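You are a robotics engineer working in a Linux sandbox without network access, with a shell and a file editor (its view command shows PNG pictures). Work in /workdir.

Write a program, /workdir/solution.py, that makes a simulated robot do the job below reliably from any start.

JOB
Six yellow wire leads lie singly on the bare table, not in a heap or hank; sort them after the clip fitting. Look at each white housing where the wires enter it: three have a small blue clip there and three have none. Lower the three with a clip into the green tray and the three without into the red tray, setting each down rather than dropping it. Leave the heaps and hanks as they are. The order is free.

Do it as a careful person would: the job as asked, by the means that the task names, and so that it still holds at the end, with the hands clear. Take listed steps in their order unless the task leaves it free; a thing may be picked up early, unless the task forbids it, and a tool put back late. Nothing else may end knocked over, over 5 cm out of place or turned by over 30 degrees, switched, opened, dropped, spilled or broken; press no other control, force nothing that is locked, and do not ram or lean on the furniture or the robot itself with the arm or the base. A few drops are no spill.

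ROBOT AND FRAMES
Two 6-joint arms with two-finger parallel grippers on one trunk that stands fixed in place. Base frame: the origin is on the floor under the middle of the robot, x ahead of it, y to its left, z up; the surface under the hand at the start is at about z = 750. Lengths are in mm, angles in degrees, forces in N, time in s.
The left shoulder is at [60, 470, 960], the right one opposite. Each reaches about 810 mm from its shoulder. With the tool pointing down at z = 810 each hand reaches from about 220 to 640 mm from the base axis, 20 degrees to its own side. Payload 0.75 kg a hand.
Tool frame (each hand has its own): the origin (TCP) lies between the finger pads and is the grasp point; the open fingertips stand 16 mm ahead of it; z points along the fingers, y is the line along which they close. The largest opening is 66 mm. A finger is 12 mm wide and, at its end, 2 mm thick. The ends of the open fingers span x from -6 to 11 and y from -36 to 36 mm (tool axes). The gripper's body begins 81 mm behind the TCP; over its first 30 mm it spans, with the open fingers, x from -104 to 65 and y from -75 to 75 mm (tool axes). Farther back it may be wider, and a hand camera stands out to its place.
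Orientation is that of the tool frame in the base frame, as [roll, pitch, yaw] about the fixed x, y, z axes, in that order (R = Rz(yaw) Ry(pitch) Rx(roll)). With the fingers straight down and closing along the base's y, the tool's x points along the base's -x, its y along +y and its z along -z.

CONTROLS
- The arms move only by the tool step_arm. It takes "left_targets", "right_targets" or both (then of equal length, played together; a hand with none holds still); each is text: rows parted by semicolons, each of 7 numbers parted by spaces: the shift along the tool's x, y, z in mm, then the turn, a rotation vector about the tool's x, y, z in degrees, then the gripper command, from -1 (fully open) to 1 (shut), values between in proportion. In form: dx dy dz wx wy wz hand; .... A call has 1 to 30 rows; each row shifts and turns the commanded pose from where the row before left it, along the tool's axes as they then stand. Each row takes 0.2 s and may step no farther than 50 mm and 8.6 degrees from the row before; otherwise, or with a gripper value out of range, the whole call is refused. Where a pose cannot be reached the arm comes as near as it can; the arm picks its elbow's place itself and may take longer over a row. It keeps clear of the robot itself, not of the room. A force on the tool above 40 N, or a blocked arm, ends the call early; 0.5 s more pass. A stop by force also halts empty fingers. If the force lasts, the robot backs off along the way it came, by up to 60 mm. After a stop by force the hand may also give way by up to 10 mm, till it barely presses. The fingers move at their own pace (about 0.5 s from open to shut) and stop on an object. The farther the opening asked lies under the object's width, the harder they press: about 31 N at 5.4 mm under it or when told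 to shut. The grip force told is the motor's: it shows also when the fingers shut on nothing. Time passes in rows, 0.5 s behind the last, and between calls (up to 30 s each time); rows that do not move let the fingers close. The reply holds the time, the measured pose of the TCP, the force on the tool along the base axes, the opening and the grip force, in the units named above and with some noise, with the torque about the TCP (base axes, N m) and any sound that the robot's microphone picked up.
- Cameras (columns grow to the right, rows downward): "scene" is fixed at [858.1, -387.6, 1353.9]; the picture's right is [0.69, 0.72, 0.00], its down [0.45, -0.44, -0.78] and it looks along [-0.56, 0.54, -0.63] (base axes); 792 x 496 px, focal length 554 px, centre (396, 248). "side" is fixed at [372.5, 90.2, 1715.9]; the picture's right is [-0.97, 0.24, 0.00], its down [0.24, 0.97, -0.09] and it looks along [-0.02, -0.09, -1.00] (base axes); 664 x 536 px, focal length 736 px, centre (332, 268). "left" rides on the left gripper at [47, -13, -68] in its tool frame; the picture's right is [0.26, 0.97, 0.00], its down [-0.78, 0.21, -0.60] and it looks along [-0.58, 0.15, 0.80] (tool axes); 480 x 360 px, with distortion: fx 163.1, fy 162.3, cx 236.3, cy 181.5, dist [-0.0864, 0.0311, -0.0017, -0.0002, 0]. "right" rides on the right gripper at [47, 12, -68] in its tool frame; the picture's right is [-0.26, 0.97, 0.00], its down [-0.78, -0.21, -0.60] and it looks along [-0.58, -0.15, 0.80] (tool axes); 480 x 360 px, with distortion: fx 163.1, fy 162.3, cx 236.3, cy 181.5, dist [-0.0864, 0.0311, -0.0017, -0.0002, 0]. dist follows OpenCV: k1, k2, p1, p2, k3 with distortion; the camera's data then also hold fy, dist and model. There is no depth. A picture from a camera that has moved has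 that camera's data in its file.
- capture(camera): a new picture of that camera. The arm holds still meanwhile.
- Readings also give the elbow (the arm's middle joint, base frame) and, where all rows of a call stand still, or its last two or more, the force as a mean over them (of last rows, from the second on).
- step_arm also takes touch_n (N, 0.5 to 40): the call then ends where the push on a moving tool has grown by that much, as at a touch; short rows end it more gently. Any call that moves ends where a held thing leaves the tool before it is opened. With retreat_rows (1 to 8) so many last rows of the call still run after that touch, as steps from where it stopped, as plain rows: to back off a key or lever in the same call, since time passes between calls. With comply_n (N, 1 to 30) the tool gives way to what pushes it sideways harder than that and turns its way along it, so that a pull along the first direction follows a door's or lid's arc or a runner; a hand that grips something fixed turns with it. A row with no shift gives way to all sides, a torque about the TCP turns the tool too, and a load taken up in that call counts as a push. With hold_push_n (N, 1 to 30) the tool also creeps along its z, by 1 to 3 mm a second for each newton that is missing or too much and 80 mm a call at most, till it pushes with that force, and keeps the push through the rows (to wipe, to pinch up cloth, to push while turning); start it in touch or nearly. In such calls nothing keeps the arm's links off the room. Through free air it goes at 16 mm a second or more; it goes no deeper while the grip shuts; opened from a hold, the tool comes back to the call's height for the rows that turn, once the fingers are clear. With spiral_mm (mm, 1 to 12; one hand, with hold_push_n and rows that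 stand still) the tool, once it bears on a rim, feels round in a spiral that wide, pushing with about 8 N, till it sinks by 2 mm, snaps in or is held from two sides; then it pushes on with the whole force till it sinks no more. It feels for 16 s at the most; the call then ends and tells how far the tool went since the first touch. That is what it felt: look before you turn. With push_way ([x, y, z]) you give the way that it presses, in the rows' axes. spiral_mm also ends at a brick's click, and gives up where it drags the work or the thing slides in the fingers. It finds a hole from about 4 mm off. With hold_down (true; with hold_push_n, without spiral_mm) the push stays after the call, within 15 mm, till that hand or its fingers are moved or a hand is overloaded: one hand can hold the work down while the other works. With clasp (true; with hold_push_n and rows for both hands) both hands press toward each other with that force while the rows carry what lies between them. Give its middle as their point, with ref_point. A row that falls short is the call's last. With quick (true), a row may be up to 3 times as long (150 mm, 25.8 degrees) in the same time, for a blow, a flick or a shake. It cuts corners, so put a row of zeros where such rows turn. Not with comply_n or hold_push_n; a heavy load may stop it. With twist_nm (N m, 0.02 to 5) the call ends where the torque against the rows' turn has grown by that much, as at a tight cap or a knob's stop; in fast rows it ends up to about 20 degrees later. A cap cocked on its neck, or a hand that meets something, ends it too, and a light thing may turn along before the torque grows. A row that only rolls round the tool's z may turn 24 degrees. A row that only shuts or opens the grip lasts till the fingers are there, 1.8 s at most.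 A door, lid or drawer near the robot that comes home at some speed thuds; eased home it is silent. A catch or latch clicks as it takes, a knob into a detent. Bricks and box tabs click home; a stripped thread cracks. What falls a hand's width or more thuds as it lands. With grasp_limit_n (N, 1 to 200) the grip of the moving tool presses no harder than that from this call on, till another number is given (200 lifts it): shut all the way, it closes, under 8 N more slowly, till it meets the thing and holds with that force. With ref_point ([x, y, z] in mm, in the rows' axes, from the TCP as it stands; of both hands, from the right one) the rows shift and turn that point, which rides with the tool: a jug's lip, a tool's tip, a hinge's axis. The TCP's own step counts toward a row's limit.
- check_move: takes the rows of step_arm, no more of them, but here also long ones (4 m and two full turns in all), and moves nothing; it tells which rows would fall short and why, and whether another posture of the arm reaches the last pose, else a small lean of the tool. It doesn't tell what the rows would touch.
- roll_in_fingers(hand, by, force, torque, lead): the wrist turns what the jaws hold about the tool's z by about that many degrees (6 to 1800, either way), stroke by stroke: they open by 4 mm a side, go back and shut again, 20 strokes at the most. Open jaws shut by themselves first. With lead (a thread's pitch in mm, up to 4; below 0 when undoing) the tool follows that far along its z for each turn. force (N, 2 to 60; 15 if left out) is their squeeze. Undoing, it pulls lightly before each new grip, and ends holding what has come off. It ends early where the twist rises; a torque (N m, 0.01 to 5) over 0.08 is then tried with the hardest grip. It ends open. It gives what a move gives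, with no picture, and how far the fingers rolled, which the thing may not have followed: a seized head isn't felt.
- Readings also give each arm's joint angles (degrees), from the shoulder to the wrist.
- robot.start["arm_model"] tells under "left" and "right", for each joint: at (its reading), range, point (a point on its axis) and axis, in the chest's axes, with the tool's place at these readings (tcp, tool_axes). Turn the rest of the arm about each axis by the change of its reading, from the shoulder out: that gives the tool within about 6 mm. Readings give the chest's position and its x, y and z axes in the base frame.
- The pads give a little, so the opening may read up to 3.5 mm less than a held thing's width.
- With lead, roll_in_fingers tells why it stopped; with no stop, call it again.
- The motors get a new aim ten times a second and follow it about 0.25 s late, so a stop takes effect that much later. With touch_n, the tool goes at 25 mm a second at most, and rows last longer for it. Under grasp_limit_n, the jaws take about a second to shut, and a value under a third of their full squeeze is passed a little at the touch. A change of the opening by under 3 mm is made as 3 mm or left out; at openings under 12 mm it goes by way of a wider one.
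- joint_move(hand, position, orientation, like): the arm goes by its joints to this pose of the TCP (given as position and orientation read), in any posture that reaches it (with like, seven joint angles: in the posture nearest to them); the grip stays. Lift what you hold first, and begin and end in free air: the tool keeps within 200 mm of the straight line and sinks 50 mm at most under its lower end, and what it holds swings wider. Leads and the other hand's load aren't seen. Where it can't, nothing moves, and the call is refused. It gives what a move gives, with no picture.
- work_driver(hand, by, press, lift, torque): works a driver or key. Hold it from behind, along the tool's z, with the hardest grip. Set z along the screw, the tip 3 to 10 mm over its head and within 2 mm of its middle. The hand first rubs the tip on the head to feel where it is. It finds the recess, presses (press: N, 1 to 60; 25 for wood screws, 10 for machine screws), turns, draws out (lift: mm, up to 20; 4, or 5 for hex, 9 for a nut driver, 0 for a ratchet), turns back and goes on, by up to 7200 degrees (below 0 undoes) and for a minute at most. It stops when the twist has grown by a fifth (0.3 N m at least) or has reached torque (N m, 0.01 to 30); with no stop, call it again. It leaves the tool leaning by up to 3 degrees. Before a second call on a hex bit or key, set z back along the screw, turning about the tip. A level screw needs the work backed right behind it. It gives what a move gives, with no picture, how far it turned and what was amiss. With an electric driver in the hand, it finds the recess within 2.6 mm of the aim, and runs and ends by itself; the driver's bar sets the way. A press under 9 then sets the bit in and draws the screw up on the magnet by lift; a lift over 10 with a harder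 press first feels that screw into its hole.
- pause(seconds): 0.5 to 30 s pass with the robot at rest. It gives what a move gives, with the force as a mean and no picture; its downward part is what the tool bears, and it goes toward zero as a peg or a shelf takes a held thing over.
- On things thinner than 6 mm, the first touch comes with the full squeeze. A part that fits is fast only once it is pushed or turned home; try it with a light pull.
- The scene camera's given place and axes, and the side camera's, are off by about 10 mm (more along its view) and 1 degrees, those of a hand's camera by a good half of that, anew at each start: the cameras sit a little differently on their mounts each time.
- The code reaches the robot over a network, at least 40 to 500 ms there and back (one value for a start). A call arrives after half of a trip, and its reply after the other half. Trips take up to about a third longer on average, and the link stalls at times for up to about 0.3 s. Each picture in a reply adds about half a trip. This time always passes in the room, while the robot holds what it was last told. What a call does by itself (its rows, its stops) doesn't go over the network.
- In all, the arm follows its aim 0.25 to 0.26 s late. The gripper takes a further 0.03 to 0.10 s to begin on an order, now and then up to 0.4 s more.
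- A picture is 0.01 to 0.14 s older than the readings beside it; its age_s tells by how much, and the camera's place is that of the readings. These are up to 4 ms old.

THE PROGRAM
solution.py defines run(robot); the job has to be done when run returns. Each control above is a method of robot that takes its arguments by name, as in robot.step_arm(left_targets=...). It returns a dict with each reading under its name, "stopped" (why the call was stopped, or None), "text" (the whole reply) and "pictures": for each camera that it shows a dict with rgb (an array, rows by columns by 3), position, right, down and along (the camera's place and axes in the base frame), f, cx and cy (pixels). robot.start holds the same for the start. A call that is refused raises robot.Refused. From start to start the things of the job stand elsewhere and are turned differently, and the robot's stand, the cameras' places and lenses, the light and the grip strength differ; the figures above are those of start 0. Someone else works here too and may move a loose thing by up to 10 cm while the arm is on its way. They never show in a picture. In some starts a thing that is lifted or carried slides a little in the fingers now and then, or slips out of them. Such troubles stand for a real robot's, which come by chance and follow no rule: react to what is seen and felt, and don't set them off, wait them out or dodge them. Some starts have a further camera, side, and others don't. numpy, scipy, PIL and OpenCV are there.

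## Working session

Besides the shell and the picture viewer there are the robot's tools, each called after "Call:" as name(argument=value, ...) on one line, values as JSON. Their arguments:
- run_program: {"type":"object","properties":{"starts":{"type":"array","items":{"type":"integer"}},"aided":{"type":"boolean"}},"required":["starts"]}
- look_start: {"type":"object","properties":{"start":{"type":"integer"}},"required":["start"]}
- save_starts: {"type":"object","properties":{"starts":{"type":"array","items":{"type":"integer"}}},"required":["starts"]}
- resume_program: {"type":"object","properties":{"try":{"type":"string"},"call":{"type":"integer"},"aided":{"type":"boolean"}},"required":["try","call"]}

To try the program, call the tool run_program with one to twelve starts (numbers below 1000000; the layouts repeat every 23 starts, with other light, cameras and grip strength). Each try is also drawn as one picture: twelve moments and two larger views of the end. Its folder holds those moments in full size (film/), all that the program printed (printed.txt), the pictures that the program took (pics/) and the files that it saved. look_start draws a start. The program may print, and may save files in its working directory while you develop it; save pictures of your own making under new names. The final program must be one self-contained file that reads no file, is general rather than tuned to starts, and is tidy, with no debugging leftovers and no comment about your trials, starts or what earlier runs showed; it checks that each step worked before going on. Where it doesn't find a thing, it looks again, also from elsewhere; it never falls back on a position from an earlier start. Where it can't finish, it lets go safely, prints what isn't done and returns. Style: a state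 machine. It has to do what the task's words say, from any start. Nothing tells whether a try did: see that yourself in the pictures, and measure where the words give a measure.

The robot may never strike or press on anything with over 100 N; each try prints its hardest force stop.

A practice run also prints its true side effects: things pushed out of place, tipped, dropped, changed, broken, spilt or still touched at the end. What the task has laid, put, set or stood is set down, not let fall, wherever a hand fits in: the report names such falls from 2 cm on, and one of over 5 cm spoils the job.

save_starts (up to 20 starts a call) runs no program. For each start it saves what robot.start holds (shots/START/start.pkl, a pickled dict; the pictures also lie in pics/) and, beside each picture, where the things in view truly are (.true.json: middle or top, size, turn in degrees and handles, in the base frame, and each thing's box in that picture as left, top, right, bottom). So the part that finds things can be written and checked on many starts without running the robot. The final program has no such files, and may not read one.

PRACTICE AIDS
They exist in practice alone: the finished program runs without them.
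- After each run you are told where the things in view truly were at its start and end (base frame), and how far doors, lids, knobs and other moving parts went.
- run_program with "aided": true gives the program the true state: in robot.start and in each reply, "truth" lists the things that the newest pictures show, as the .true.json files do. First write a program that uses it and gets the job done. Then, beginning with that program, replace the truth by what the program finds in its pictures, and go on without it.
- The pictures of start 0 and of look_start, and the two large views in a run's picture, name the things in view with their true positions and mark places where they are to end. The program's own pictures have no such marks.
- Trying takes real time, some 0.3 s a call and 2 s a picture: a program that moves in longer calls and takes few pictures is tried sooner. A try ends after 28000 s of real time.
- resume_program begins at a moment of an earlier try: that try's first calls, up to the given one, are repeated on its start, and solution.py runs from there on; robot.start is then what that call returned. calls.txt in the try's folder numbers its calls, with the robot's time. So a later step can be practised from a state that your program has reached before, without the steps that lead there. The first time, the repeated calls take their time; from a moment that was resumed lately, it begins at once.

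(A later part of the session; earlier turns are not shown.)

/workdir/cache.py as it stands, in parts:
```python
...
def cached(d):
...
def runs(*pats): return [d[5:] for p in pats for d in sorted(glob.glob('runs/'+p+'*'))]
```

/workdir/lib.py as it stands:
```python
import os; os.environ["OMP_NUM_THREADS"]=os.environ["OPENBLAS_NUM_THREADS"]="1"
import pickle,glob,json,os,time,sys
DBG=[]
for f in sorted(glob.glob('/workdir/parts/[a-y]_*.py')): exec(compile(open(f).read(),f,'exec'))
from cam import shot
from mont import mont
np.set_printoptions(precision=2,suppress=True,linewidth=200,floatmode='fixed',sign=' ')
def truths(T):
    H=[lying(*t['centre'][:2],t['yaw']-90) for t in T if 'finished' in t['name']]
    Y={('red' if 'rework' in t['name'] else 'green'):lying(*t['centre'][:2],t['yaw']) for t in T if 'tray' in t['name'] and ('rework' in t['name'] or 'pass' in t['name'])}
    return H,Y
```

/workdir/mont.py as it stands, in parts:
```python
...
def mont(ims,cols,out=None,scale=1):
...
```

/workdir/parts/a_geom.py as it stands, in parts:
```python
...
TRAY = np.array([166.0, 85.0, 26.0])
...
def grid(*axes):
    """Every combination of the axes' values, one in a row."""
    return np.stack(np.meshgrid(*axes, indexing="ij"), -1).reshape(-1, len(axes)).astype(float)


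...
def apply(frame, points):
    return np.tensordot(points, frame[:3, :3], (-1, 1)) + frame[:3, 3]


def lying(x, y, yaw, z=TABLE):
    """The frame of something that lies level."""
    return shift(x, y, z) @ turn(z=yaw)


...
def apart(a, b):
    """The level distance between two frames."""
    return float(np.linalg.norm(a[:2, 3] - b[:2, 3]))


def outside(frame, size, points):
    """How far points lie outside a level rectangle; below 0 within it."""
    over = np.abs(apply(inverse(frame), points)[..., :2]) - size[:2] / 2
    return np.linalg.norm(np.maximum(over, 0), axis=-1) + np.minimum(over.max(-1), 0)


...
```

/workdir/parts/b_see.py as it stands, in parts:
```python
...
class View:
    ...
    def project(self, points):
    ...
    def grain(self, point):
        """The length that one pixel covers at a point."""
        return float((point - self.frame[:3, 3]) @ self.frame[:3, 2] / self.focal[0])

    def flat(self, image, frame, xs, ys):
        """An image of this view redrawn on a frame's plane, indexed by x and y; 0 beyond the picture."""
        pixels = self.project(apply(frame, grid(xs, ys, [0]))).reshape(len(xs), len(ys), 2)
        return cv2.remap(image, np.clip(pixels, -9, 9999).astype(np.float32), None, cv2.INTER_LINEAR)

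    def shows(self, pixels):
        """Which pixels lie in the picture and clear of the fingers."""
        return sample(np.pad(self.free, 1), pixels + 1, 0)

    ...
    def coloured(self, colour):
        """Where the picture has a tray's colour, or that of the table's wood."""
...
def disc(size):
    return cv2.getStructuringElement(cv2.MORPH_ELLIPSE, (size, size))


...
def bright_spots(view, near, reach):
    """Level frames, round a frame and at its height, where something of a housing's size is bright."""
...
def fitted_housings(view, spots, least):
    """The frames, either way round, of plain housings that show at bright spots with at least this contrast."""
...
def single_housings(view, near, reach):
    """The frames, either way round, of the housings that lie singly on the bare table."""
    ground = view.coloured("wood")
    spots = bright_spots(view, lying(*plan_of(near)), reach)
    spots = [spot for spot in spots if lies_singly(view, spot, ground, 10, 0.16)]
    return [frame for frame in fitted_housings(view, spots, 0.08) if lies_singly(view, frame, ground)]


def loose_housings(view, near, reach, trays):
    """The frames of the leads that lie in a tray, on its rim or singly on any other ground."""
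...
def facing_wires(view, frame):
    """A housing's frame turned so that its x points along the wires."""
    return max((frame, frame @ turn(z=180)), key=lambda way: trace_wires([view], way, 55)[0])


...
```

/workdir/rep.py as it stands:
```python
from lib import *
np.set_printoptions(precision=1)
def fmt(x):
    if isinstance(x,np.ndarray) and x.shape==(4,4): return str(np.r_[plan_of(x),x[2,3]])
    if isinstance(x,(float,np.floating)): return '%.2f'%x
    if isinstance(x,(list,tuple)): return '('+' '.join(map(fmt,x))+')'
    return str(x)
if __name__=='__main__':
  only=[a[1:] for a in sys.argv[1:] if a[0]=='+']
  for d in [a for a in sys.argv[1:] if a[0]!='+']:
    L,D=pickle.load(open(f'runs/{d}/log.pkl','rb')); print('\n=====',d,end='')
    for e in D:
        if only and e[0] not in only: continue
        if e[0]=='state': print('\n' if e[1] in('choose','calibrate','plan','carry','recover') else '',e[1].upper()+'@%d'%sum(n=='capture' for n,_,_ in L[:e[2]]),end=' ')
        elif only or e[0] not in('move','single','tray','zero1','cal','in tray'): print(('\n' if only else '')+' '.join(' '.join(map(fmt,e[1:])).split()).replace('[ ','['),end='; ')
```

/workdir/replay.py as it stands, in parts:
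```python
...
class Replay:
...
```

Call:
run_program(starts=[108,101], aided=true)

```text
start 108: the program ran to its end; ended at 831 s after 465 calls; force stops 6, the hardest at 40 N; side effects: hank right was pushed out of place; lead stray was pushed out of place; lead stray was pushed out of place; lead stray was pushed out of place; hank front was pushed out of place; lead stray was pushed out of place; picture: runs/023_start108/film.png
truly, at the start (base frame, mm): finished wire lead middle [350.0, 82.0, 754.0], turned 0.0 degrees; pass tray middle [512.0, 91.0, 763.0], turned 180.0 degrees; finished wire lead middle [350.0, -138.0, 754.0], turned 0.0 degrees; rework tray middle [453.0, -127.0, 763.0], turned -90.0 degrees; finished wire lead middle [290.0, 82.0, 754.0], turned 0.0 degrees; finished wire lead middle [290.0, -138.0, 754.0], turned 0.0 degrees; finished wire lead middle [230.0, 82.0, 754.0], turned 0.0 degrees; finished wire lead middle [230.0, -138.0, 754.0], turned 0.0 degrees; flexible wire lead middle [525.0, 260.0, 783.0], turned 122.0 degrees; checker test key middle [538.0, -85.0, 794.0], slid to -0.0 (shut 0.0, open 3.0); flexible wire lead middle [551.0, 260.0, 775.0], turned 135.0 degrees; banded lead hank middle [561.0, 292.0, 769.0], turned -90.0 degrees; checker power switch middle [538.0, -47.0, 791.0], turned to -12.0 degrees (shut -12.0, open 12.0); parts scale tare button middle [439.0, -364.0, 769.0], slid to -0.0 (shut 0.0, open 2.0); clip checker middle [565.0, -85.0, 778.0], turned -90.0 degrees; parts scale middle [525.0, -309.0, 759.0], turned -90.0 degrees
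truly, at the end (base frame, mm): finished wire lead middle [335.0, 86.0, 758.0], turned 34.0 degrees; pass tray middle [363.0, 31.0, 763.0], turned 112.0 degrees; finished wire lead middle [426.0, -65.0, 758.0], turned 18.0 degrees; rework tray middle [437.0, -127.0, 763.0], turned -73.0 degrees; finished wire lead middle [322.0, 79.0, 758.0], turned 15.0 degrees; finished wire lead middle [404.0, -68.0, 760.0], turned 14.0 degrees; finished wire lead middle [348.0, 92.0, 758.0], turned 17.0 degrees; finished wire lead middle [434.0, -192.0, 758.0], turned -158.0 degrees; parts scale tare button middle [444.0, -376.0, 769.0], slid to -0.0 (shut 0.0, open 2.0); banded lead hank middle [319.0, 143.0, 769.0], turned -126.0 degrees; flexible wire lead middle [347.0, -109.0, 795.0], turned -157.0 degrees; flexible wire lead middle [238.0, -153.0, 758.0], turned 178.0 degrees; flexible wire lead middle [404.0, -126.0, 797.0], turned -109.0 degrees; banded lead hank middle [423.0, -78.0, 795.0], turned -114.0 degrees; parts scale middle [527.0, -316.0, 759.0], turned -86.0 degrees; flexible wire lead middle [470.0, -143.0, 787.0], turned -57.0 degrees
truly, parts that move: checker test key slides from 0 (shut) to 3 (open) mm: -0 at the start, -0 to -0 on the way, -0 at the end; checker power switch turns from -12 (shut) to 12 (open) degrees: -12 at the start, -12 to -11.9 on the way, -12 at the end; parts scale tare button slides from 0 (shut) to 2 (open) mm: -0 at the start, -0 to -0 on the way, -0 at the end
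Trying again: the lead doesn't lie well in its tray
Trying again: the housing wasn't found between the fingers
Trying again: the housing wasn't found between the fingers
Trying again: the housing wasn't found between the fingers
Trying again: stopped in row 23 (left hand): the held thing left the tool; the commanded pose is now the measured one
Trying again: stopped in row 14 (left hand): the held thing left the tool; the commanded pose is now the measured one
Trying again: the green tray isn't quite where it was
Trying again: stopped in row 6 (right hand): the force on the tool passed its limit at 40 N (the readings are from after the stop); the commanded pose is now the measured one
Trying again: stopped in row 5 (right hand): the force on the tool passed its limit at 40 N (the readings are from after the stop); the commanded pose is now the measured one
Trying again: stopped in row 5 (right hand): the force on the tool passed its limit at 40 N (the readings are from after the stop); the commanded pose is now the measured one
Trying again: stopped in row 6 (right hand): the force on the tool passed its limit at 40 N (the readings are from after the stop); the commanded pose is now the measured one
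Trying again: stopped in row 4 (right hand): the force on the tool passed its limit at 40 N (the readings are from after the stop); the commanded pose is now the measured one
Trying again: stopped in row 6 (right hand): the force on the tool passed its limit at 40 N (the readings are from after the stop); the commanded pose is now the measured one
Trying again: the green tray isn't where it was
Not done, since a tray isn't to be seen. Leads still missing: 0 in the red tray and 1 in the green tray

start 101: the program ran to its end; ended at 394 s after 236 calls; force stops 0; side effects: none; picture: runs/023_start101/film.png
truly, at the start (base frame, mm): finished wire lead middle [400.0, 132.0, 754.0], turned 0.0 degrees; pass tray middle [549.0, 163.0, 763.0], turned -35.0 degrees; finished wire lead middle [400.0, -88.0, 754.0], turned 0.0 degrees; rework tray middle [484.0, -48.0, 763.0], turned -86.0 degrees; finished wire lead middle [340.0, 132.0, 754.0], turned 0.0 degrees; finished wire lead middle [340.0, -88.0, 754.0], turned 0.0 degrees; finished wire lead middle [280.0, 132.0, 754.0], turned 0.0 degrees; finished wire lead middle [280.0, -88.0, 754.0], turned 0.0 degrees; retainer clip middle [340.0, 122.0, 755.0], turned 0.0 degrees; retainer clip middle [400.0, 122.0, 755.0], turned 0.0 degrees; parts scale middle [575.0, -259.0, 759.0], turned -90.0 degrees; checker test key middle [588.0, -35.0, 794.0], slid to -0.0 (shut 0.0, open 3.0); checker power switch middle [588.0, 3.0, 791.0], turned to -12.0 degrees (shut -12.0, open 12.0); flexible wire lead middle [575.0, 310.0, 783.0], turned 122.0 degrees; clip checker middle [615.0, -35.0, 778.0], turned -90.0 degrees; flexible wire lead middle [601.0, 310.0, 775.0], turned 135.0 degrees
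truly, at the end (base frame, mm): finished wire lead middle [485.0, 178.0, 759.0], turned 79.0 degrees; pass tray middle [548.0, 164.0, 763.0], turned -35.0 degrees; finished wire lead middle [488.0, -109.0, 758.0], turned -176.0 degrees; rework tray middle [487.0, -46.0, 763.0], turned -83.0 degrees; finished wire lead middle [511.0, 216.0, 759.0], turned 47.0 degrees; finished wire lead middle [509.0, -108.0, 758.0], turned -175.0 degrees; finished wire lead middle [499.0, 196.0, 758.0], turned 49.0 degrees; finished wire lead middle [462.0, -113.0, 758.0], turned -174.0 degrees; parts scale tare button middle [489.0, -314.0, 769.0], slid to -0.0 (shut 0.0, open 2.0); flexible wire lead middle [575.0, 310.0, 783.0], turned 122.0 degrees; banded lead hank middle [611.0, 342.0, 769.0], turned -90.0 degrees; parts scale middle [575.0, -259.0, 759.0], turned -90.0 degrees; flexible wire lead middle [601.0, 310.0, 775.0], turned 135.0 degrees; retainer clip middle [574.0, 482.0, 752.0], turned 170.0 degrees; retainer clip middle [588.0, 474.0, 760.0], turned 62.0 degrees; retainer clip middle [593.0, 478.0, 764.0], turned -26.0 degrees
truly, parts that move: checker test key slides from 0 (shut) to 3 (open) mm: -0 at the start, -0 to -0 on the way, -0 at the end; checker power switch turns from -12 (shut) to 12 (open) degrees: -12 at the start, -12 to -12 on the way, -12 at the end; parts scale tare button slides from 0 (shut) to 2 (open) mm: -0 at the start, -0 to -0 on the way, -0 at the end
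Trying again: the green tray isn't quite where it was
Done: three leads with a clip lie in the green tray, three without in the red one.
```

```bash
cd /workdir && python3 rep.py 023_start108 | cut -c1-420 | sed -n 1,36p; echo; cat hist.py; python3 hist.py 023_start108 | head -60 | cut -c1-200
```

```text
===== 023_start108 SURVEY@0 
 CALIBRATE@1 [-0.0 -0.2 -0.7 0.3 -0.1 1.6] [0.4 1.1 1.5] (4 6) (1 3 1 1) 1.00; 
 CALIBRATE@7 [-0.0 -0.6 0.3 -1.6 -1.0 -0.3] [0.4 1.2 1.9] (6 3) (3 3 6 1) 1.00; 
 CALIBRATE@13 
 CHOOSE@13  INSPECT@13 [235.7 -140.0 -89.5 750.0] 0.20 -9.19;  READ_CLIP@14 [236.7 -141.0 -88.1 750.0] 0.40 0.00 0.27 [1.0 1.0 1.4]; 
 PLAN@15 41.44 0 26 [-0.3 8.0 0.0] [-62.5 21.0 5.2 4.0] [0.1 0.1] -10.55;  GRASP@15 [0.5 -2.1 6.0]; 
 CARRY@16  LINE_UP@16 [-0.2 0.4 1.8];  SET_DOWN@17 [-0.4 1.0 0.3];  VERIFY@17 
 CHOOSE@18  INSPECT@18 [295.5 -140.3 -90.5 750.0] 0.18 7.54;  READ_CLIP@19 [296.6 -141.3 -91.1 750.0] 0.39 0.00 0.26 [1.0 1.1 -0.5]; 
 PLAN@20 22.82 10 26 [10.0 -0.2 0.0] [62.7 18.0 176.5 4.0] [0.1 0.0] 8.08;  GRASP@20 [0.5 -3.4 5.1]; 
 CARRY@21  LINE_UP@21 [0.9 -2.1 1.5];  SET_DOWN@22 [1.1 1.1 3.1];  VERIFY@22 
 CHOOSE@23  INSPECT@23 [356.0 -141.0 -90.5 750.0] 0.26 2.53;  READ_CLIP@24 [357.0 -141.7 -88.9 750.0] 0.39 0.00 0.27 [0.6 1.0 1.6]; 
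 PLAN@25 11.18 10 26 [10.0 0.2 0.0] [62.8 -6.0 177.6 4.0] [0.1 0.0] 0.89;  GRASP@25 [1.5 0.0 6.4]; 
 CARRY@26  LINE_UP@26 [-0.4 -1.2 4.2];  SET_DOWN@27 [0.6 -0.5 1.5];  VERIFY@27 
 CHOOSE@28  INSPECT@28 [296.0 79.8 -89.5 750.0] 0.18 5.88;  READ_CLIP@29 [292.9 79.0 -90.0 750.0] 0.37 22.50 0.25 [0.8 -3.0 -0.5]; 
 PLAN@30 30.72 0 26 [-0.0 0.0 0.0] [-62.8 -18.0 -1.9 4.0] [0.1 0.0] 6.42;  GRASP@30 [-0.2 0.1 2.9]; 
 CARRY@31  LINE_UP@31 [-8.3 -3.4 -0.1];  SET_DOWN@32 [3.2 -1.0 1.3];  VERIFY@32 
 CHOOSE@33  INSPECT@33 [235.7 79.4 -89.5 750.0] 0.25 -1.68;  READ_CLIP@34 [232.7 78.4 -88.6 750.0] 0.27 22.50 0.26 [1.0 -3.0 0.8]; 
 PLAN@35 47.37 0 26 [-0.2 8.0 0.0] [-62.8 18.0 -2.0 4.0] [0.1 -0.0] -2.50;  GRASP@35 [0.5 0.6 5.0]; 
 CARRY@36  LINE_UP@36 [-9.7 -3.4 -0.3];  SET_DOWN@37 [0.7 0.1 1.1];  VERIFY@37 
 CHOOSE@38  INSPECT@38 [356.1 80.0 -89.5 750.0] 0.18 -12.44;  READ_CLIP@39 [353.1 79.3 -89.5 750.0] 0.37 21.50 0.23 [0.6 -3.0 0.0]; 
 PLAN@40 44.56 0 26 [-0.0 0.0 0.0] [-62.3 21.0 7.1 4.0] [0.1 -0.0] -12.44;  GRASP@40 [1.8 -0.5 2.9]; 
 CARRY@41  LINE_UP@41 [-5.2 -3.5 -0.4];  SET_DOWN@42 [3.0 -2.4 9.4];  VERIFY@42 
 RECOVER@44 (); (); (); (); 
 CHOOSE@48  INSPECT@48 [690.0 370.6 11.9 750.0] 0.11 9.19;  READ_CLIP@49 [687.9 367.0 11.6 750.0] 0.41 0.00 0.21 [-2.9 -3.1 -0.4]; 
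 PLAN@50 67.33 -10 26 [-11.6 -12.7 -0.0] [-62.4 -12.0 -6.5 4.0] [0.1 0.0] 9.55;  GRASP@50 [4.3 -0.6 16.4];  INSPECT@51 [689.4 371.0 11.9 750.0] 0.11 4.21;  READ_CLIP@52 [688.5 367.5 10.6 750.0] 0.41 0.00 0.21 [-1.6 -3.2 -1.4]; 
 PLAN@53 104.15 -10 26 [-9.7 -14.2 -0.0] [-62.5 0.0 -5.6 4.0] [0.1 0.0] 5.57;  GRASP@53 [3.6 -0.3 14.8];  INSPECT@54 [689.3 371.0 11.9 750.0] 0.10 5.04;  READ_CLIP@55 [688.6 367.8 12.1 750.0] 0.39 0.00 0.18 [-1.4 -3.0 0.2]; 
 PLAN@56 68.99 -10 26 [-11.4 -12.8 -0.0] [-62.5 0.0 -4.9 4.0] [0.1 0.0] 4.86;  GRASP@56 [2.2 1.9 11.8];  INSPECT@57 [686.4 362.1 13.4 750.0] 0.11 8.37;  READ_CLIP@58 [685.7 358.2 14.6 750.0] 0.35 0.00 0.19 [-1.7 -3.6 1.2]; 
 PLAN@59 68.10 -10 26 [-10.9 -13.3 -0.0] [-62.3 0.0 -7.2 4.0] [0.1 0.0] 7.18;  GRASP@59 [3.3 0.1 9.8]; 
 CARRY@60  BACK_OFF@60 
 RECOVER@60 ([438.3 99.0 -160.6 760.0] [502.8 -4.3 -89.5 760.0]);  GAUGE@61 [438.9 98.5 -161.3 755.2] 9.80 0.38 0.19 -4.21;  READ_CLIP@63 [438.5 98.4 -159.4 755.2] 0.41 0.00 0.25 [0.5 -0.0 1.8]; 
 PLAN@64 28.90 20 26 [5.7 -14.8 0.0] [62.1 12.0 -170.9 4.0] [0.1 -0.0] -6.02;  GRASP@64 [-1.3 0.6 0.9]; 
 CARRY@65  BACK_OFF@65 
 RECOVER@65 ([435.8 -13.7 29.8 760.0] [504.0 -20.0 82.0 760.0] [435.3 -52.3 -138.3 760.0]);  GAUGE@66 [434.1 -12.2 31.0 767.5] 46.49 0.40 0.08 -5.88;  READ_CLIP@68 [434.4 -11.3 31.6 767.8] 0.42 0.00 0.16 [0.8 0.6 0.5]; 
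 PLAN@69 51.00 0 26 [3.3 -21.3 0.0] None False -6.42;  GRASP@69 [-0.5 2.1 -1.0];  HAND_OVER@70 
 RECOVER@70 ([347.7 95.8 -101.0 760.0]);  GAUGE@71 [332.7 76.8 -96.6 803.7] 16.30 0.24 0.13 19.44;  READ_CLIP@73 [333.9 75.3 -99.6 803.8] 0.37 0.00 0.26 [1.4 1.4 -3.0]; 

from lib import *
for d in sys.argv[1:]:
    L,D=pickle.load(open(f'runs/{d}/log.pkl','rb')); seen=[]; n=-1; print('\n==',d)
    st={e[2]:e[1] for e in D if e[0]=='state'}; cur=''
    for i,(name,k,r) in enumerate(L):
        cur=st.get(i,cur); n+=name=='capture'
        if name not in('capture','start'): continue
        for t in r.get('truth',[]):
            if 'finished' in t['name'] or t['name'] in('pass tray','rework tray'):
                c=np.array(t['centre'])
                if all(np.linalg.norm(c-s)>7 for s in seen):
                    seen.append(c)
                    if i: print('%d %s %s %d,%d,%d %d;'%(n,cur[:4],t['name'][:4],*c,t['yaw']),end=' ')

== 023_start108
16 line fini 437,-225,798 -175; 17 veri fini 433,-190,758 -173; 21 line fini 439,-26,792 -5; 22 veri fini 437,-61,760 -2; 26 line fini 462,-29,794 -2; 27 veri fini 459,-64,758 2; 31 line fini 419,75,7
```

```bash
cd /workdir && python3 rep.py 023_start101 | cut -c1-420 | sed -n 12,30p;  python3 rep.py 023_start108 023_start101 +zero2
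```

```text
 CHOOSE@23  INSPECT@23 [399.8 -82.2 -89.5 750.0] 0.26 1.68;  READ_CLIP@24 [398.9 -80.9 -87.3 750.0] 0.37 0.00 0.28 [-1.3 -1.0 2.2]; 
 PLAN@25 27.89 0 26 [-0.0 0.0 0.0] [-62.9 6.0 -1.0 4.0] [0.1 0.1] -0.50;  GRASP@25 [-0.4 0.0 4.5]; 
 CARRY@26  LINE_UP@26 [-1.4 0.7 1.8];  SET_DOWN@27 [0.6 2.0 2.0];  VERIFY@27 
 CHOOSE@28  INSPECT@28 [417.8 145.8 -89.5 750.0] 0.18 -10.82;  READ_CLIP@29 [417.0 147.6 -87.9 750.0] 0.27 21.00 0.24 [-1.8 -0.7 1.5]; 
 PLAN@30 37.13 10 26 [10.0 0.4 0.0] [61.4 18.0 -163.1 4.0] [0.1 -0.0] -12.37;  GRASP@30 [0.4 -0.8 6.0]; 
 CARRY@31  LINE_UP@31 [-8.4 2.0 -0.8];  SET_DOWN@32 [1.9 -1.1 0.3];  VERIFY@32 
 CHOOSE@33  INSPECT@33 [357.3 144.0 -89.5 750.0] 0.20 8.37;  READ_CLIP@34 [356.8 145.5 -87.3 750.0] 0.31 22.25 0.26 [-1.4 -0.5 2.2]; 
 PLAN@35 22.11 0 26 [-0.0 0.0 0.0] [62.0 -18.0 169.3 4.0] [0.1 0.0] 6.18;  GRASP@35 [0.3 -0.3 4.4]; 
 CARRY@36  LINE_UP@36 [-4.3 -16.5 -0.3]; 
 CARRY@37  LINE_UP@37 [1.2 -3.6 -0.4];  SET_DOWN@38 [1.0 -1.9 1.0];  VERIFY@38 
 CHOOSE@39  INSPECT@39 [297.1 141.2 -89.5 750.0] 0.26 0.00;  READ_CLIP@40 [296.8 143.3 -88.9 750.0] 0.15 23.50 0.26 [-2.2 -0.2 0.5]; 
 PLAN@41 37.87 0 26 [-0.0 0.0 0.0] [62.3 -0.0 173.0 4.0] [0.1 -0.1] -0.55;  GRASP@41 [0.3 -0.6 4.9]; 
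 CARRY@42  LINE_UP@42 [-5.7 -1.7 -0.6];  SET_DOWN@43 [3.0 -1.8 0.4];  VERIFY@43 
 CHOOSE@44  COUNT@44 

===== 023_start108
[-0.0 -0.2 -0.7 0.3 -0.1 1.6] [0.4 1.1 1.5] (4 6) (1 3 1 1) 1.00; 
[-0.0 -0.6 0.3 -1.6 -1.0 -0.3] [0.4 1.2 1.9] (6 3) (3 3 6 1) 1.00; 
===== 023_start101
[0.0 -0.6 0.4 -6.0 -1.6 0.2] [0.4 1.9 3.3] (5 6) (2 1) 1.00; 
[-0.0 -0.7 0.2 1.9 -1.0 -2.5] [0.3 1.2 2.6] (6 4) (4 4 6 1) 1.00; 
```

```bash
cd /workdir && cat cache.py; cat marg.py; ls -d runs/*/log.pkl | wc -l; du -sh runs; ls runs/*/log.pkl | tr '\n' ' ' | sed 's#runs/##g; s#/log.pkl##g'
```

```text
from replay import *
def cached(d):
    f=f'/tmp/views_{d}.pkl'
    if not os.path.exists(f):
        V=views(d); rb=Replay(d); st={}
        for e in rb.D:
            if e[0]=='state': st[sum(n=='capture' for n,_,_ in rb.L[:e[2]])]=e[1]
        out=[];cur=None
        for i,v in enumerate(V):
            cur=st.get(i,cur); v.state=cur; v.side=v.arm and v.arm.side; v.arm=None; v.i=i; v.run=d
            o=dict(v.__dict__); o['rgb']=o['rgb'].astype(np.uint8); del o['log']; out.append(o)
        pickle.dump(out,open(f,'wb'))
    for o in pickle.load(open(f,'rb')):
        v=View.__new__(View); v.__dict__=o; v.rgb=v.rgb.astype(np.float32); v.log=np.log(cv2.GaussianBlur(v.rgb,(0,0),.6)+8); yield v
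def runs(*pats): return [d[5:] for p in pats for d in sorted(glob.glob('runs/'+p+'*'))]
from cache import *
import re,collections
ims=[];odd=collections.Counter()
for d in runs(*sys.argv[1:]):
    rb=Replay(d); D=rb.D; g=lambda t:[e for e in D if e[0]==t]
    F=max(np.linalg.norm(r[list(k)[0].split('_')[0]+'_contact_force']) for n,k,r in rb.L if n=='step_arm')
    for n,k,r in rb.L:
        if n=='step_arm':
            for l in r['text'].split('\n'):
                if not re.match('(left_|right_|clock|chest)',l): odd[re.sub(r'[-\d.]+','#',l)[:110]]+=1
    S=collections.Counter(e[1] for e in g('state'))
    print(d[4:],'cal',*['%.1f/%.1f'%(e[2][0],e[2][1]) for e in g('zero2')],'wire %.2f'%min(e[2] for e in g('lead')),'close %d %.2f %.2f'%(len(g('close')),min(e[2] for e in g('close')),min(e[4] for e in g('close'))),'blue',*['%d'%e[3] for e in g('close')],'F %.0f'%F,'insp',S['inspect'],'srch',S['search'],'pics',sum(n=='capture' for n,_,_ in rb.L),'felt %.0f'%max(e[1][2] for e in g('touch')))
    for v in cached(d):
        if v.state=='count':
            c='green' if v.side=='left' else 'red'; t=find_tray(v,c,v.frame@np.eye(4)) 
            if t: ims.append(v.flat(v.rgb,t[0]@shift(z=10),np.arange(-100,100,1.),np.arange(-50,50,1.)).astype(np.uint8)[...,::-1].copy())
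print(odd); mont(ims,16,'v/m.png',1)
49
2.1G	runs
003_start0 004_start0 005_start0 006_start1 006_start3 006_start9 007_start1 008_start1 008_start16 008_start21 008_start4 008_start5 008_start8 009_start4 010_start21 010_start4 010_start8 011_start0 012_start0 013_start0 014_start0 015_start0 016_start1 016_start21 016_start4 016_start5 017_start25 017_start29 017_start30 017_start33 017_start34 017_start35 018_start36 018_start38 018_start42 019_start37 019_start41 020_start41 020_start44 021_start26 021_start31 021_start32 021_start39 021_start40 021_start41 021_start43 021_start45 023_start101 023_start108 
```

```bash
cd /workdir && cat replay.py && cat > heap1.py <<'EOF'
from cache import *
from multiprocessing import Pool
def one(d):
    rb=Replay(d); caps=[r for n,k,r in rb.L if n=='capture']; out=[]
    for v in cached(d):
        if d=='023_start108' and v.i>58: break
        if v.state not in('survey','calibrate','inspect','verify','recover','gauge','search','count'): continue
        H,Y=truths(caps[v.i]['truth'])
        _,Y0=truths(rb.L[0][2]['truth']); Y0.update(Y)
        c=lying(425,0,0)
        for kind,fs in (('single',single_housings(v,c,400)),('loose',loose_housings(v,c,400,list(Y0.values())) if v.state in('recover','verify','gauge') else [])):
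            for f in fs: out.append((d,v.i,v.state,kind,f,min([apart(f,h) for h in H],default=999),min(outside(t,TRAY,f[:3,3]) for t in Y0.values())))
    return out
if __name__=='__main__':
    with Pool(2) as p: R=sum(p.map(one,runs('016','017','018','019','020','021','023'),1),[])
    pickle.dump(R,open('/tmp/heap1.pkl','wb')); print(len(R))
EOF
time python3 heap1.py
```

```text
from lib import *
import lib
class End(Exception): pass
class Replay:
    class Refused(Exception): pass
    def __init__(s,d):
        s.L,s.D=pickle.load(open(f'runs/{d}/log.pkl','rb')); s.start=s.L[0][2]
def views(d):
    """hand views of a run, with that run's calibration"""
    rb=Replay(d); A={s:Arm(rb,s) for s in('left','right')}; Z=[e for e in rb.D if e[0]=='zero2']; out=[]
    for k,s in enumerate(A):
        P=[View(r['pictures'][s]) for n,kw,r in rb.L if n=='capture' and kw['camera']==s][:6]
        if P: A[s].mount=find_mount(P,A[s].told_mount,66)[0]
        C=[e for e in rb.D if e[0]=='cal' and e[1]==s]
        A[s].zero=C[-1][2] if C else Z[-k][1]
    for n,k,r in rb.L[1:]:
        if n=='step_arm':
            for a in A.values(): a.read(r)
        if n=='capture':
            rb.capture=lambda camera:r; c=k['camera']
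            v=A[c].look() if c in A else View(r['pictures'][c]); v.arm=A.get(c); v.truth=r.get('truth'); out.append(v)
    return out
def draw_tray(v,f,im=None,k=2):
    if im is None: im=cv2.resize((v.rgb+40*~v.free[...,None]*np.array([0,0,1])).clip(0,255).astype(np.uint8)[...,::-1],None,fx=k,fy=k,interpolation=cv2.INTER_CUBIC)
    if f is not None: cv2.polylines(im,[cv2.convexHull((((v.project(apply(f,TRAY_CORNERS))+.5)*k-.5)*16).astype(np.int32))],True,(0,255,255),1,cv2.LINE_AA,4)
    return im
2462
real	4m16.116s
user	6m44.062s
sys	0m27.073s
```

```bash
cd /workdir && cat > heap2.py <<'EOF'
from cache import *
import collections
R=pickle.load(open('/tmp/heap1.pkl','rb'))
by=collections.defaultdict(list)
for r in R: by[r[0],r[1]].append(r)
P=[]
ar=np.arange(-100,101,2.)
for d in sorted({r[0] for r in R}):
    for v in cached(d):
        for r in by.get((d,v.i),[]):
            f=lying(*r[4][:2,3],0,r[4][2,3]+6)
            P.append((r,v.flat(v.log,f,ar,ar),v.flat(v.free.astype(np.float32),f,ar,ar)>.99,v.flat((v.coloured('red')|v.coloured('green')).astype(np.float32),f,ar,ar)>.5,v.grain(f[:3,3])))
pickle.dump(P,open('/tmp/heap2.pkl','wb'))
for kind in('single','loose'):
    F=[p for p in P if p[0][3]==kind and p[0][5]>35]
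    print(kind,len([p for p in P if p[0][3]==kind]),'false',len(F))
    for p in F[:70]: print(p[0][0],p[0][1],p[0][2][:4],'%d,%d d%d t%d;'%(*p[0][4][:2,3],p[0][5],p[0][6]),end=' ')
    print()
EOF
time python3 heap2.py | cut -c1-3500
```

```text
single 1684 false 16
016_start1 18 insp 554,-121 d103 t42; 017_start34 1 cali 683,361 d435 t210; 018_start38 0 surv 253,215 d42 t203; 018_start38 0 surv 376,215 d40 t81; 018_start38 0 surv 315,215 d41 t141; 018_start38 0 surv 256,-11 d35 t204; 020_start44 77 sear 425,-354 d402 t257; 021_start31 22 veri 523,-383 d245 t224; 021_start32 0 surv 708,388 d400 t233; 021_start39 1 cali 696,375 d453 t261; 021_start43 11 cali 434,-364 d289 t204; 023_start108 1 cali 694,375 d451 t261; 023_start108 48 insp 690,370 d359 t257; 023_start108 51 insp 689,371 d358 t258; 023_start108 54 insp 689,371 d358 t258; 023_start108 57 insp 686,362 d350 t248; 
loose 778 false 4
017_start29 36 veri 460,-62 d75 t3; 017_start34 16 veri 555,257 d270 t83; 020_start44 90 reco 646,344 d100 t65; 021_start31 22 veri 524,-371 d233 t212; 
real	1m5.528s
user	0m44.873s
sys	0m2.658s
```

```bash
cd /workdir && cat > heap3.py <<'EOF'
from cache import *
P=pickle.load(open('/tmp/heap2.pkl','rb'))
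ar=np.arange(-100,101,2.); rad=np.hypot(*np.meshgrid(ar,ar))
def meas(p,R=80,th=.25):
    r,log,free,tr,g=p
    b=log[...,2]
    busy=cv2.morphologyEx(b,cv2.MORPH_GRADIENT,disc(3))>th
    ok=(cv2.erode(free.astype(np.uint8),disc(5))>0)&(rad<R)
    tr=cv2.dilate(cv2.morphologyEx(tr.astype(np.uint8),cv2.MORPH_CLOSE,disc(15)),disc(7))>0
    top=cv2.morphologyEx(b,cv2.MORPH_TOPHAT,disc(11))>th
    bl=cv2.morphologyEx(b,cv2.MORPH_BLACKHAT,disc(11))>th
    return (busy&~tr)[ok].mean(),(top&~tr)[ok].mean(),(bl&~tr)[ok].mean(),busy[ok].mean(),top[ok].mean(),bl[ok].mean()
M=np.array([meas(p) for p in P]); T=np.array([p[0][5]<35 for p in P]); K=np.array([p[0][3] for p in P]); O=np.array([p[0][6] for p in P])
for name,s in(('single',T&(K=='single')),('loose out',T&(K=='loose')&(O>8)),('loose in',T&(K=='loose')&(O<=8))):
    print(name,s.sum()); print(np.percentile(M[s],[50,95,99.5,100],axis=0))
ims=[]
for p,m,t in zip(P,M,T):
    if not t and p[0][5]>45: print(p[0][0],p[0][1],p[0][3],p[0][4][:2,3],m); ims.append((np.exp(p[1])-8).clip(0,255).astype(np.uint8)[...,::-1].copy())
for i in np.argsort(-M[:,2]*T*(O>8))[:8]: ims.append((np.exp(P[i][1])-8).clip(0,255).astype(np.uint8)[...,::-1].copy()); print('T',P[i][0][:4],M[i])
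mont(ims,8,'v/m.png',1.6)
EOF
python3 heap3.py
```

```text
single 1668
[[ 0.05  0.04  0.01  0.07  0.04  0.02]
 [ 0.09  0.06  0.04  0.12  0.06  0.08]
 [ 0.12  0.08  0.06  0.17  0.09  0.11]
 [ 0.17  0.10  0.11  0.24  0.18  0.21]]
loose out 343
[[ 0.05  0.03  0.01  0.07  0.04  0.05]
 [ 0.10  0.06  0.06  0.16  0.09  0.11]
 [ 0.12  0.07  0.08  0.23  0.14  0.14]
 [ 0.15  0.09  0.08  0.24  0.17  0.22]]
loose in 431
[[ 0.02  0.00  0.01  0.23  0.09  0.18]
 [ 0.06  0.03  0.04  0.30  0.18  0.26]
 [ 0.08  0.05  0.06  0.39  0.25  0.31]
 [ 0.13  0.07  0.06  0.50  0.33  0.37]]
016_start1 18 single [ 554.68 -121.18] [ 0.03  0.00  0.04  0.06  0.00  0.05]
017_start29 36 loose [460.32 -62.36] [ 0.00  0.00  0.00  0.32  0.18  0.32]
017_start34 1 single [ 683.98  361.20] [ 0.16  0.13  0.16  0.16  0.13  0.16]
017_start34 16 loose [ 555.30  257.80] [ 0.08  0.10  0.08  0.13  0.10  0.09]
020_start44 77 single [ 425.98 -354.14] [ 0.19  0.13  0.09  0.19  0.13  0.09]
020_start44 90 loose [ 646.00  344.00] [ 0.28  0.28  0.21  0.31  0.28  0.23]
021_start31 22 single [ 523.38 -383.50] [ 0.19  0.08  0.10  0.19  0.08  0.10]
021_start31 22 loose [ 524.18 -371.50] [ 0.20  0.08  0.11  0.20  0.08  0.11]
021_start32 0 single [ 708.12  388.18] [ 0.44  0.34  0.36  0.44  0.34  0.36]
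021_start39 1 single [ 696.00  375.02] [ 0.18  0.14  0.17  0.18  0.14  0.17]
021_start43 11 single [ 434.90 -364.70] [ 0.16  0.08  0.07  0.16  0.08  0.07]
023_start108 1 single [ 694.00  375.16] [ 0.22  0.19  0.22  0.22  0.19  0.22]
023_start108 48 single [ 690.00  370.68] [ 0.36  0.32  0.31  0.36  0.32  0.31]
023_start108 51 single [ 689.30  371.00] [ 0.35  0.31  0.31  0.35  0.31  0.31]
023_start108 54 single [ 689.30  371.00] [ 0.36  0.31  0.30  0.36  0.31  0.30]
023_start108 57 single [ 686.48  362.02] [ 0.36  0.29  0.32  0.36  0.29  0.32]
T ('016_start1', 0, 'survey', 'single') [ 0.17  0.10  0.11  0.17  0.10  0.11]
T ('020_start44', 17, 'gauge', 'single') [ 0.10  0.05  0.08  0.10  0.05  0.08]
T ('020_start44', 17, 'gauge', 'loose') [ 0.10  0.05  0.08  0.10  0.05  0.08]
T ('018_start36', 16, 'gauge', 'single') [ 0.16  0.08  0.08  0.17  0.08  0.10]
T ('018_start36', 16, 'gauge', 'loose') [ 0.15  0.07  0.08  0.18  0.07  0.10]
T ('018_start36', 15, 'recover', 'loose') [ 0.14  0.06  0.07  0.16  0.06  0.09]
T ('018_start36', 15, 'recover', 'single') [ 0.14  0.06  0.07  0.15  0.06  0.09]
T ('017_start34', 13, 'inspect', 'single') [ 0.07  0.04  0.07  0.07  0.04  0.07]
```

View /workdir/v/m.png

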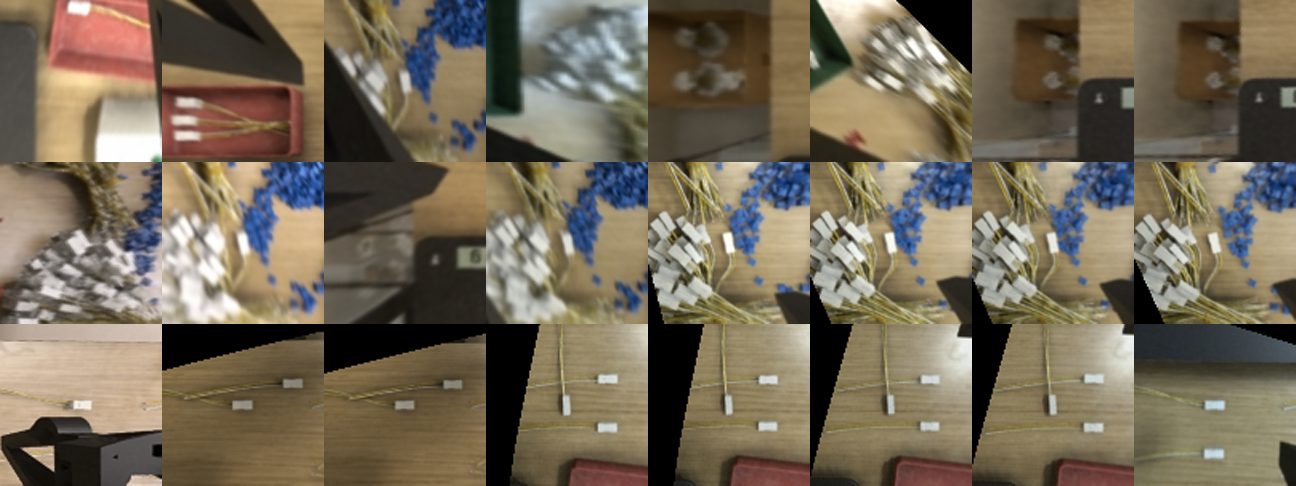

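```bash
cd /workdir && cat > heap4.py <<'EOF'
from cache import *
import collections
from multiprocessing import Pool
R=pickle.load(open('/tmp/heap1.pkl','rb'))
by=collections.defaultdict(list)
for r in R: by[r[0],r[1]].append(r)
def clutter(view,frame,trays):
    xs, ys = np.arange(-60, 130, 2), np.arange(-74, 75, 2)
    b=view.flat(view.log[..., 2], frame, xs, ys)
    top = cv2.morphologyEx(b, cv2.MORPH_TOPHAT, disc(11)).ravel()
    top2 = cv2.morphologyEx(b, cv2.MORPH_TOPHAT, disc(21)).ravel()
    bl = cv2.morphologyEx(b, cv2.MORPH_BLACKHAT, disc(11)).ravel()
    points = apply(frame, grid(xs, ys, [0]))
    shown = view.shows(view.project(points)); table=np.all([outside(tray, TRAY, points) > 12 for tray in trays], axis=0)
    return [np.mean(((m>t)&table)[shown]) for m,t in((top,.25),(top,.18),(top2,.25),(bl,.18),(bl,.25),(top+bl,.25),(top+bl,.35))]
def one(d):
    rb=Replay(d); out=[]; T=rb.L[0][2]['truth']; _,Y=truths(T); Y=list(Y.values())
    H,_=truths(T); o=np.max([h[:2,3] for h in H],axis=0)
    n=0
    for v in cached(d):
        if d=='023_start108' and v.i>58: break
        if v.state in('inspect','gauge'):
            for r in by.get((d,v.i),[]):
                if r[5]<35 and apart(r[4],v.frame)<130: out.append(('T',d,v.i,r[4],clutter(v,facing_wires(v,r[4]),Y)))
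        heap=lying(*(o+[230,220]),0,765)
        if v.side and v.frame[2,3]>950 and apart(heap,v.frame)<170 and n<3:
            n+=1
            for f in fitted_housings(v,[s for s in bright_spots(v,heap,130) if apart(s,v.frame)<150],.1):
                if min(outside(t,TRAY,f[:3,3]) for t in Y)>10:
                    f=facing_wires(v,f); out.append(('F',d,v.i,f,clutter(v,f,Y)))
    return out
if __name__=='__main__':
    with Pool(2) as p: O=sum(p.map(one,runs('016','017','018','019','020','021','023'),1),[])
    pickle.dump(O,open('/tmp/heap4.pkl','wb'))
    for k,q in(('T',[50,95,99.5,100]),('F',[0,1,5,50])):
        M=np.array([o[4] for o in O if o[0]==k]); print(k,len(M),len({o[1] for o in O if o[0]==k})); print(np.percentile(M,q,axis=0))
EOF
time python3 heap4.py
```

```text
T 569 27
[[ 0.04  0.05  0.06  0.05  0.02  0.07  0.04]
 [ 0.06  0.09  0.14  0.11  0.06  0.13  0.08]
 [ 0.07  0.11  0.23  0.11  0.07  0.16  0.10]
 [ 0.08  0.12  0.27  0.12  0.08  0.18  0.11]]
F 61 7
[[ 0.20  0.21  0.24  0.15  0.12  0.29  0.27]
 [ 0.22  0.24  0.28  0.18  0.14  0.33  0.30]
 [ 0.27  0.31  0.35  0.26  0.21  0.42  0.40]
 [ 0.38  0.44  0.53  0.36  0.31  0.61  0.56]]
real	0m20.766s
user	0m20.914s
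sys	0m6.322s
```

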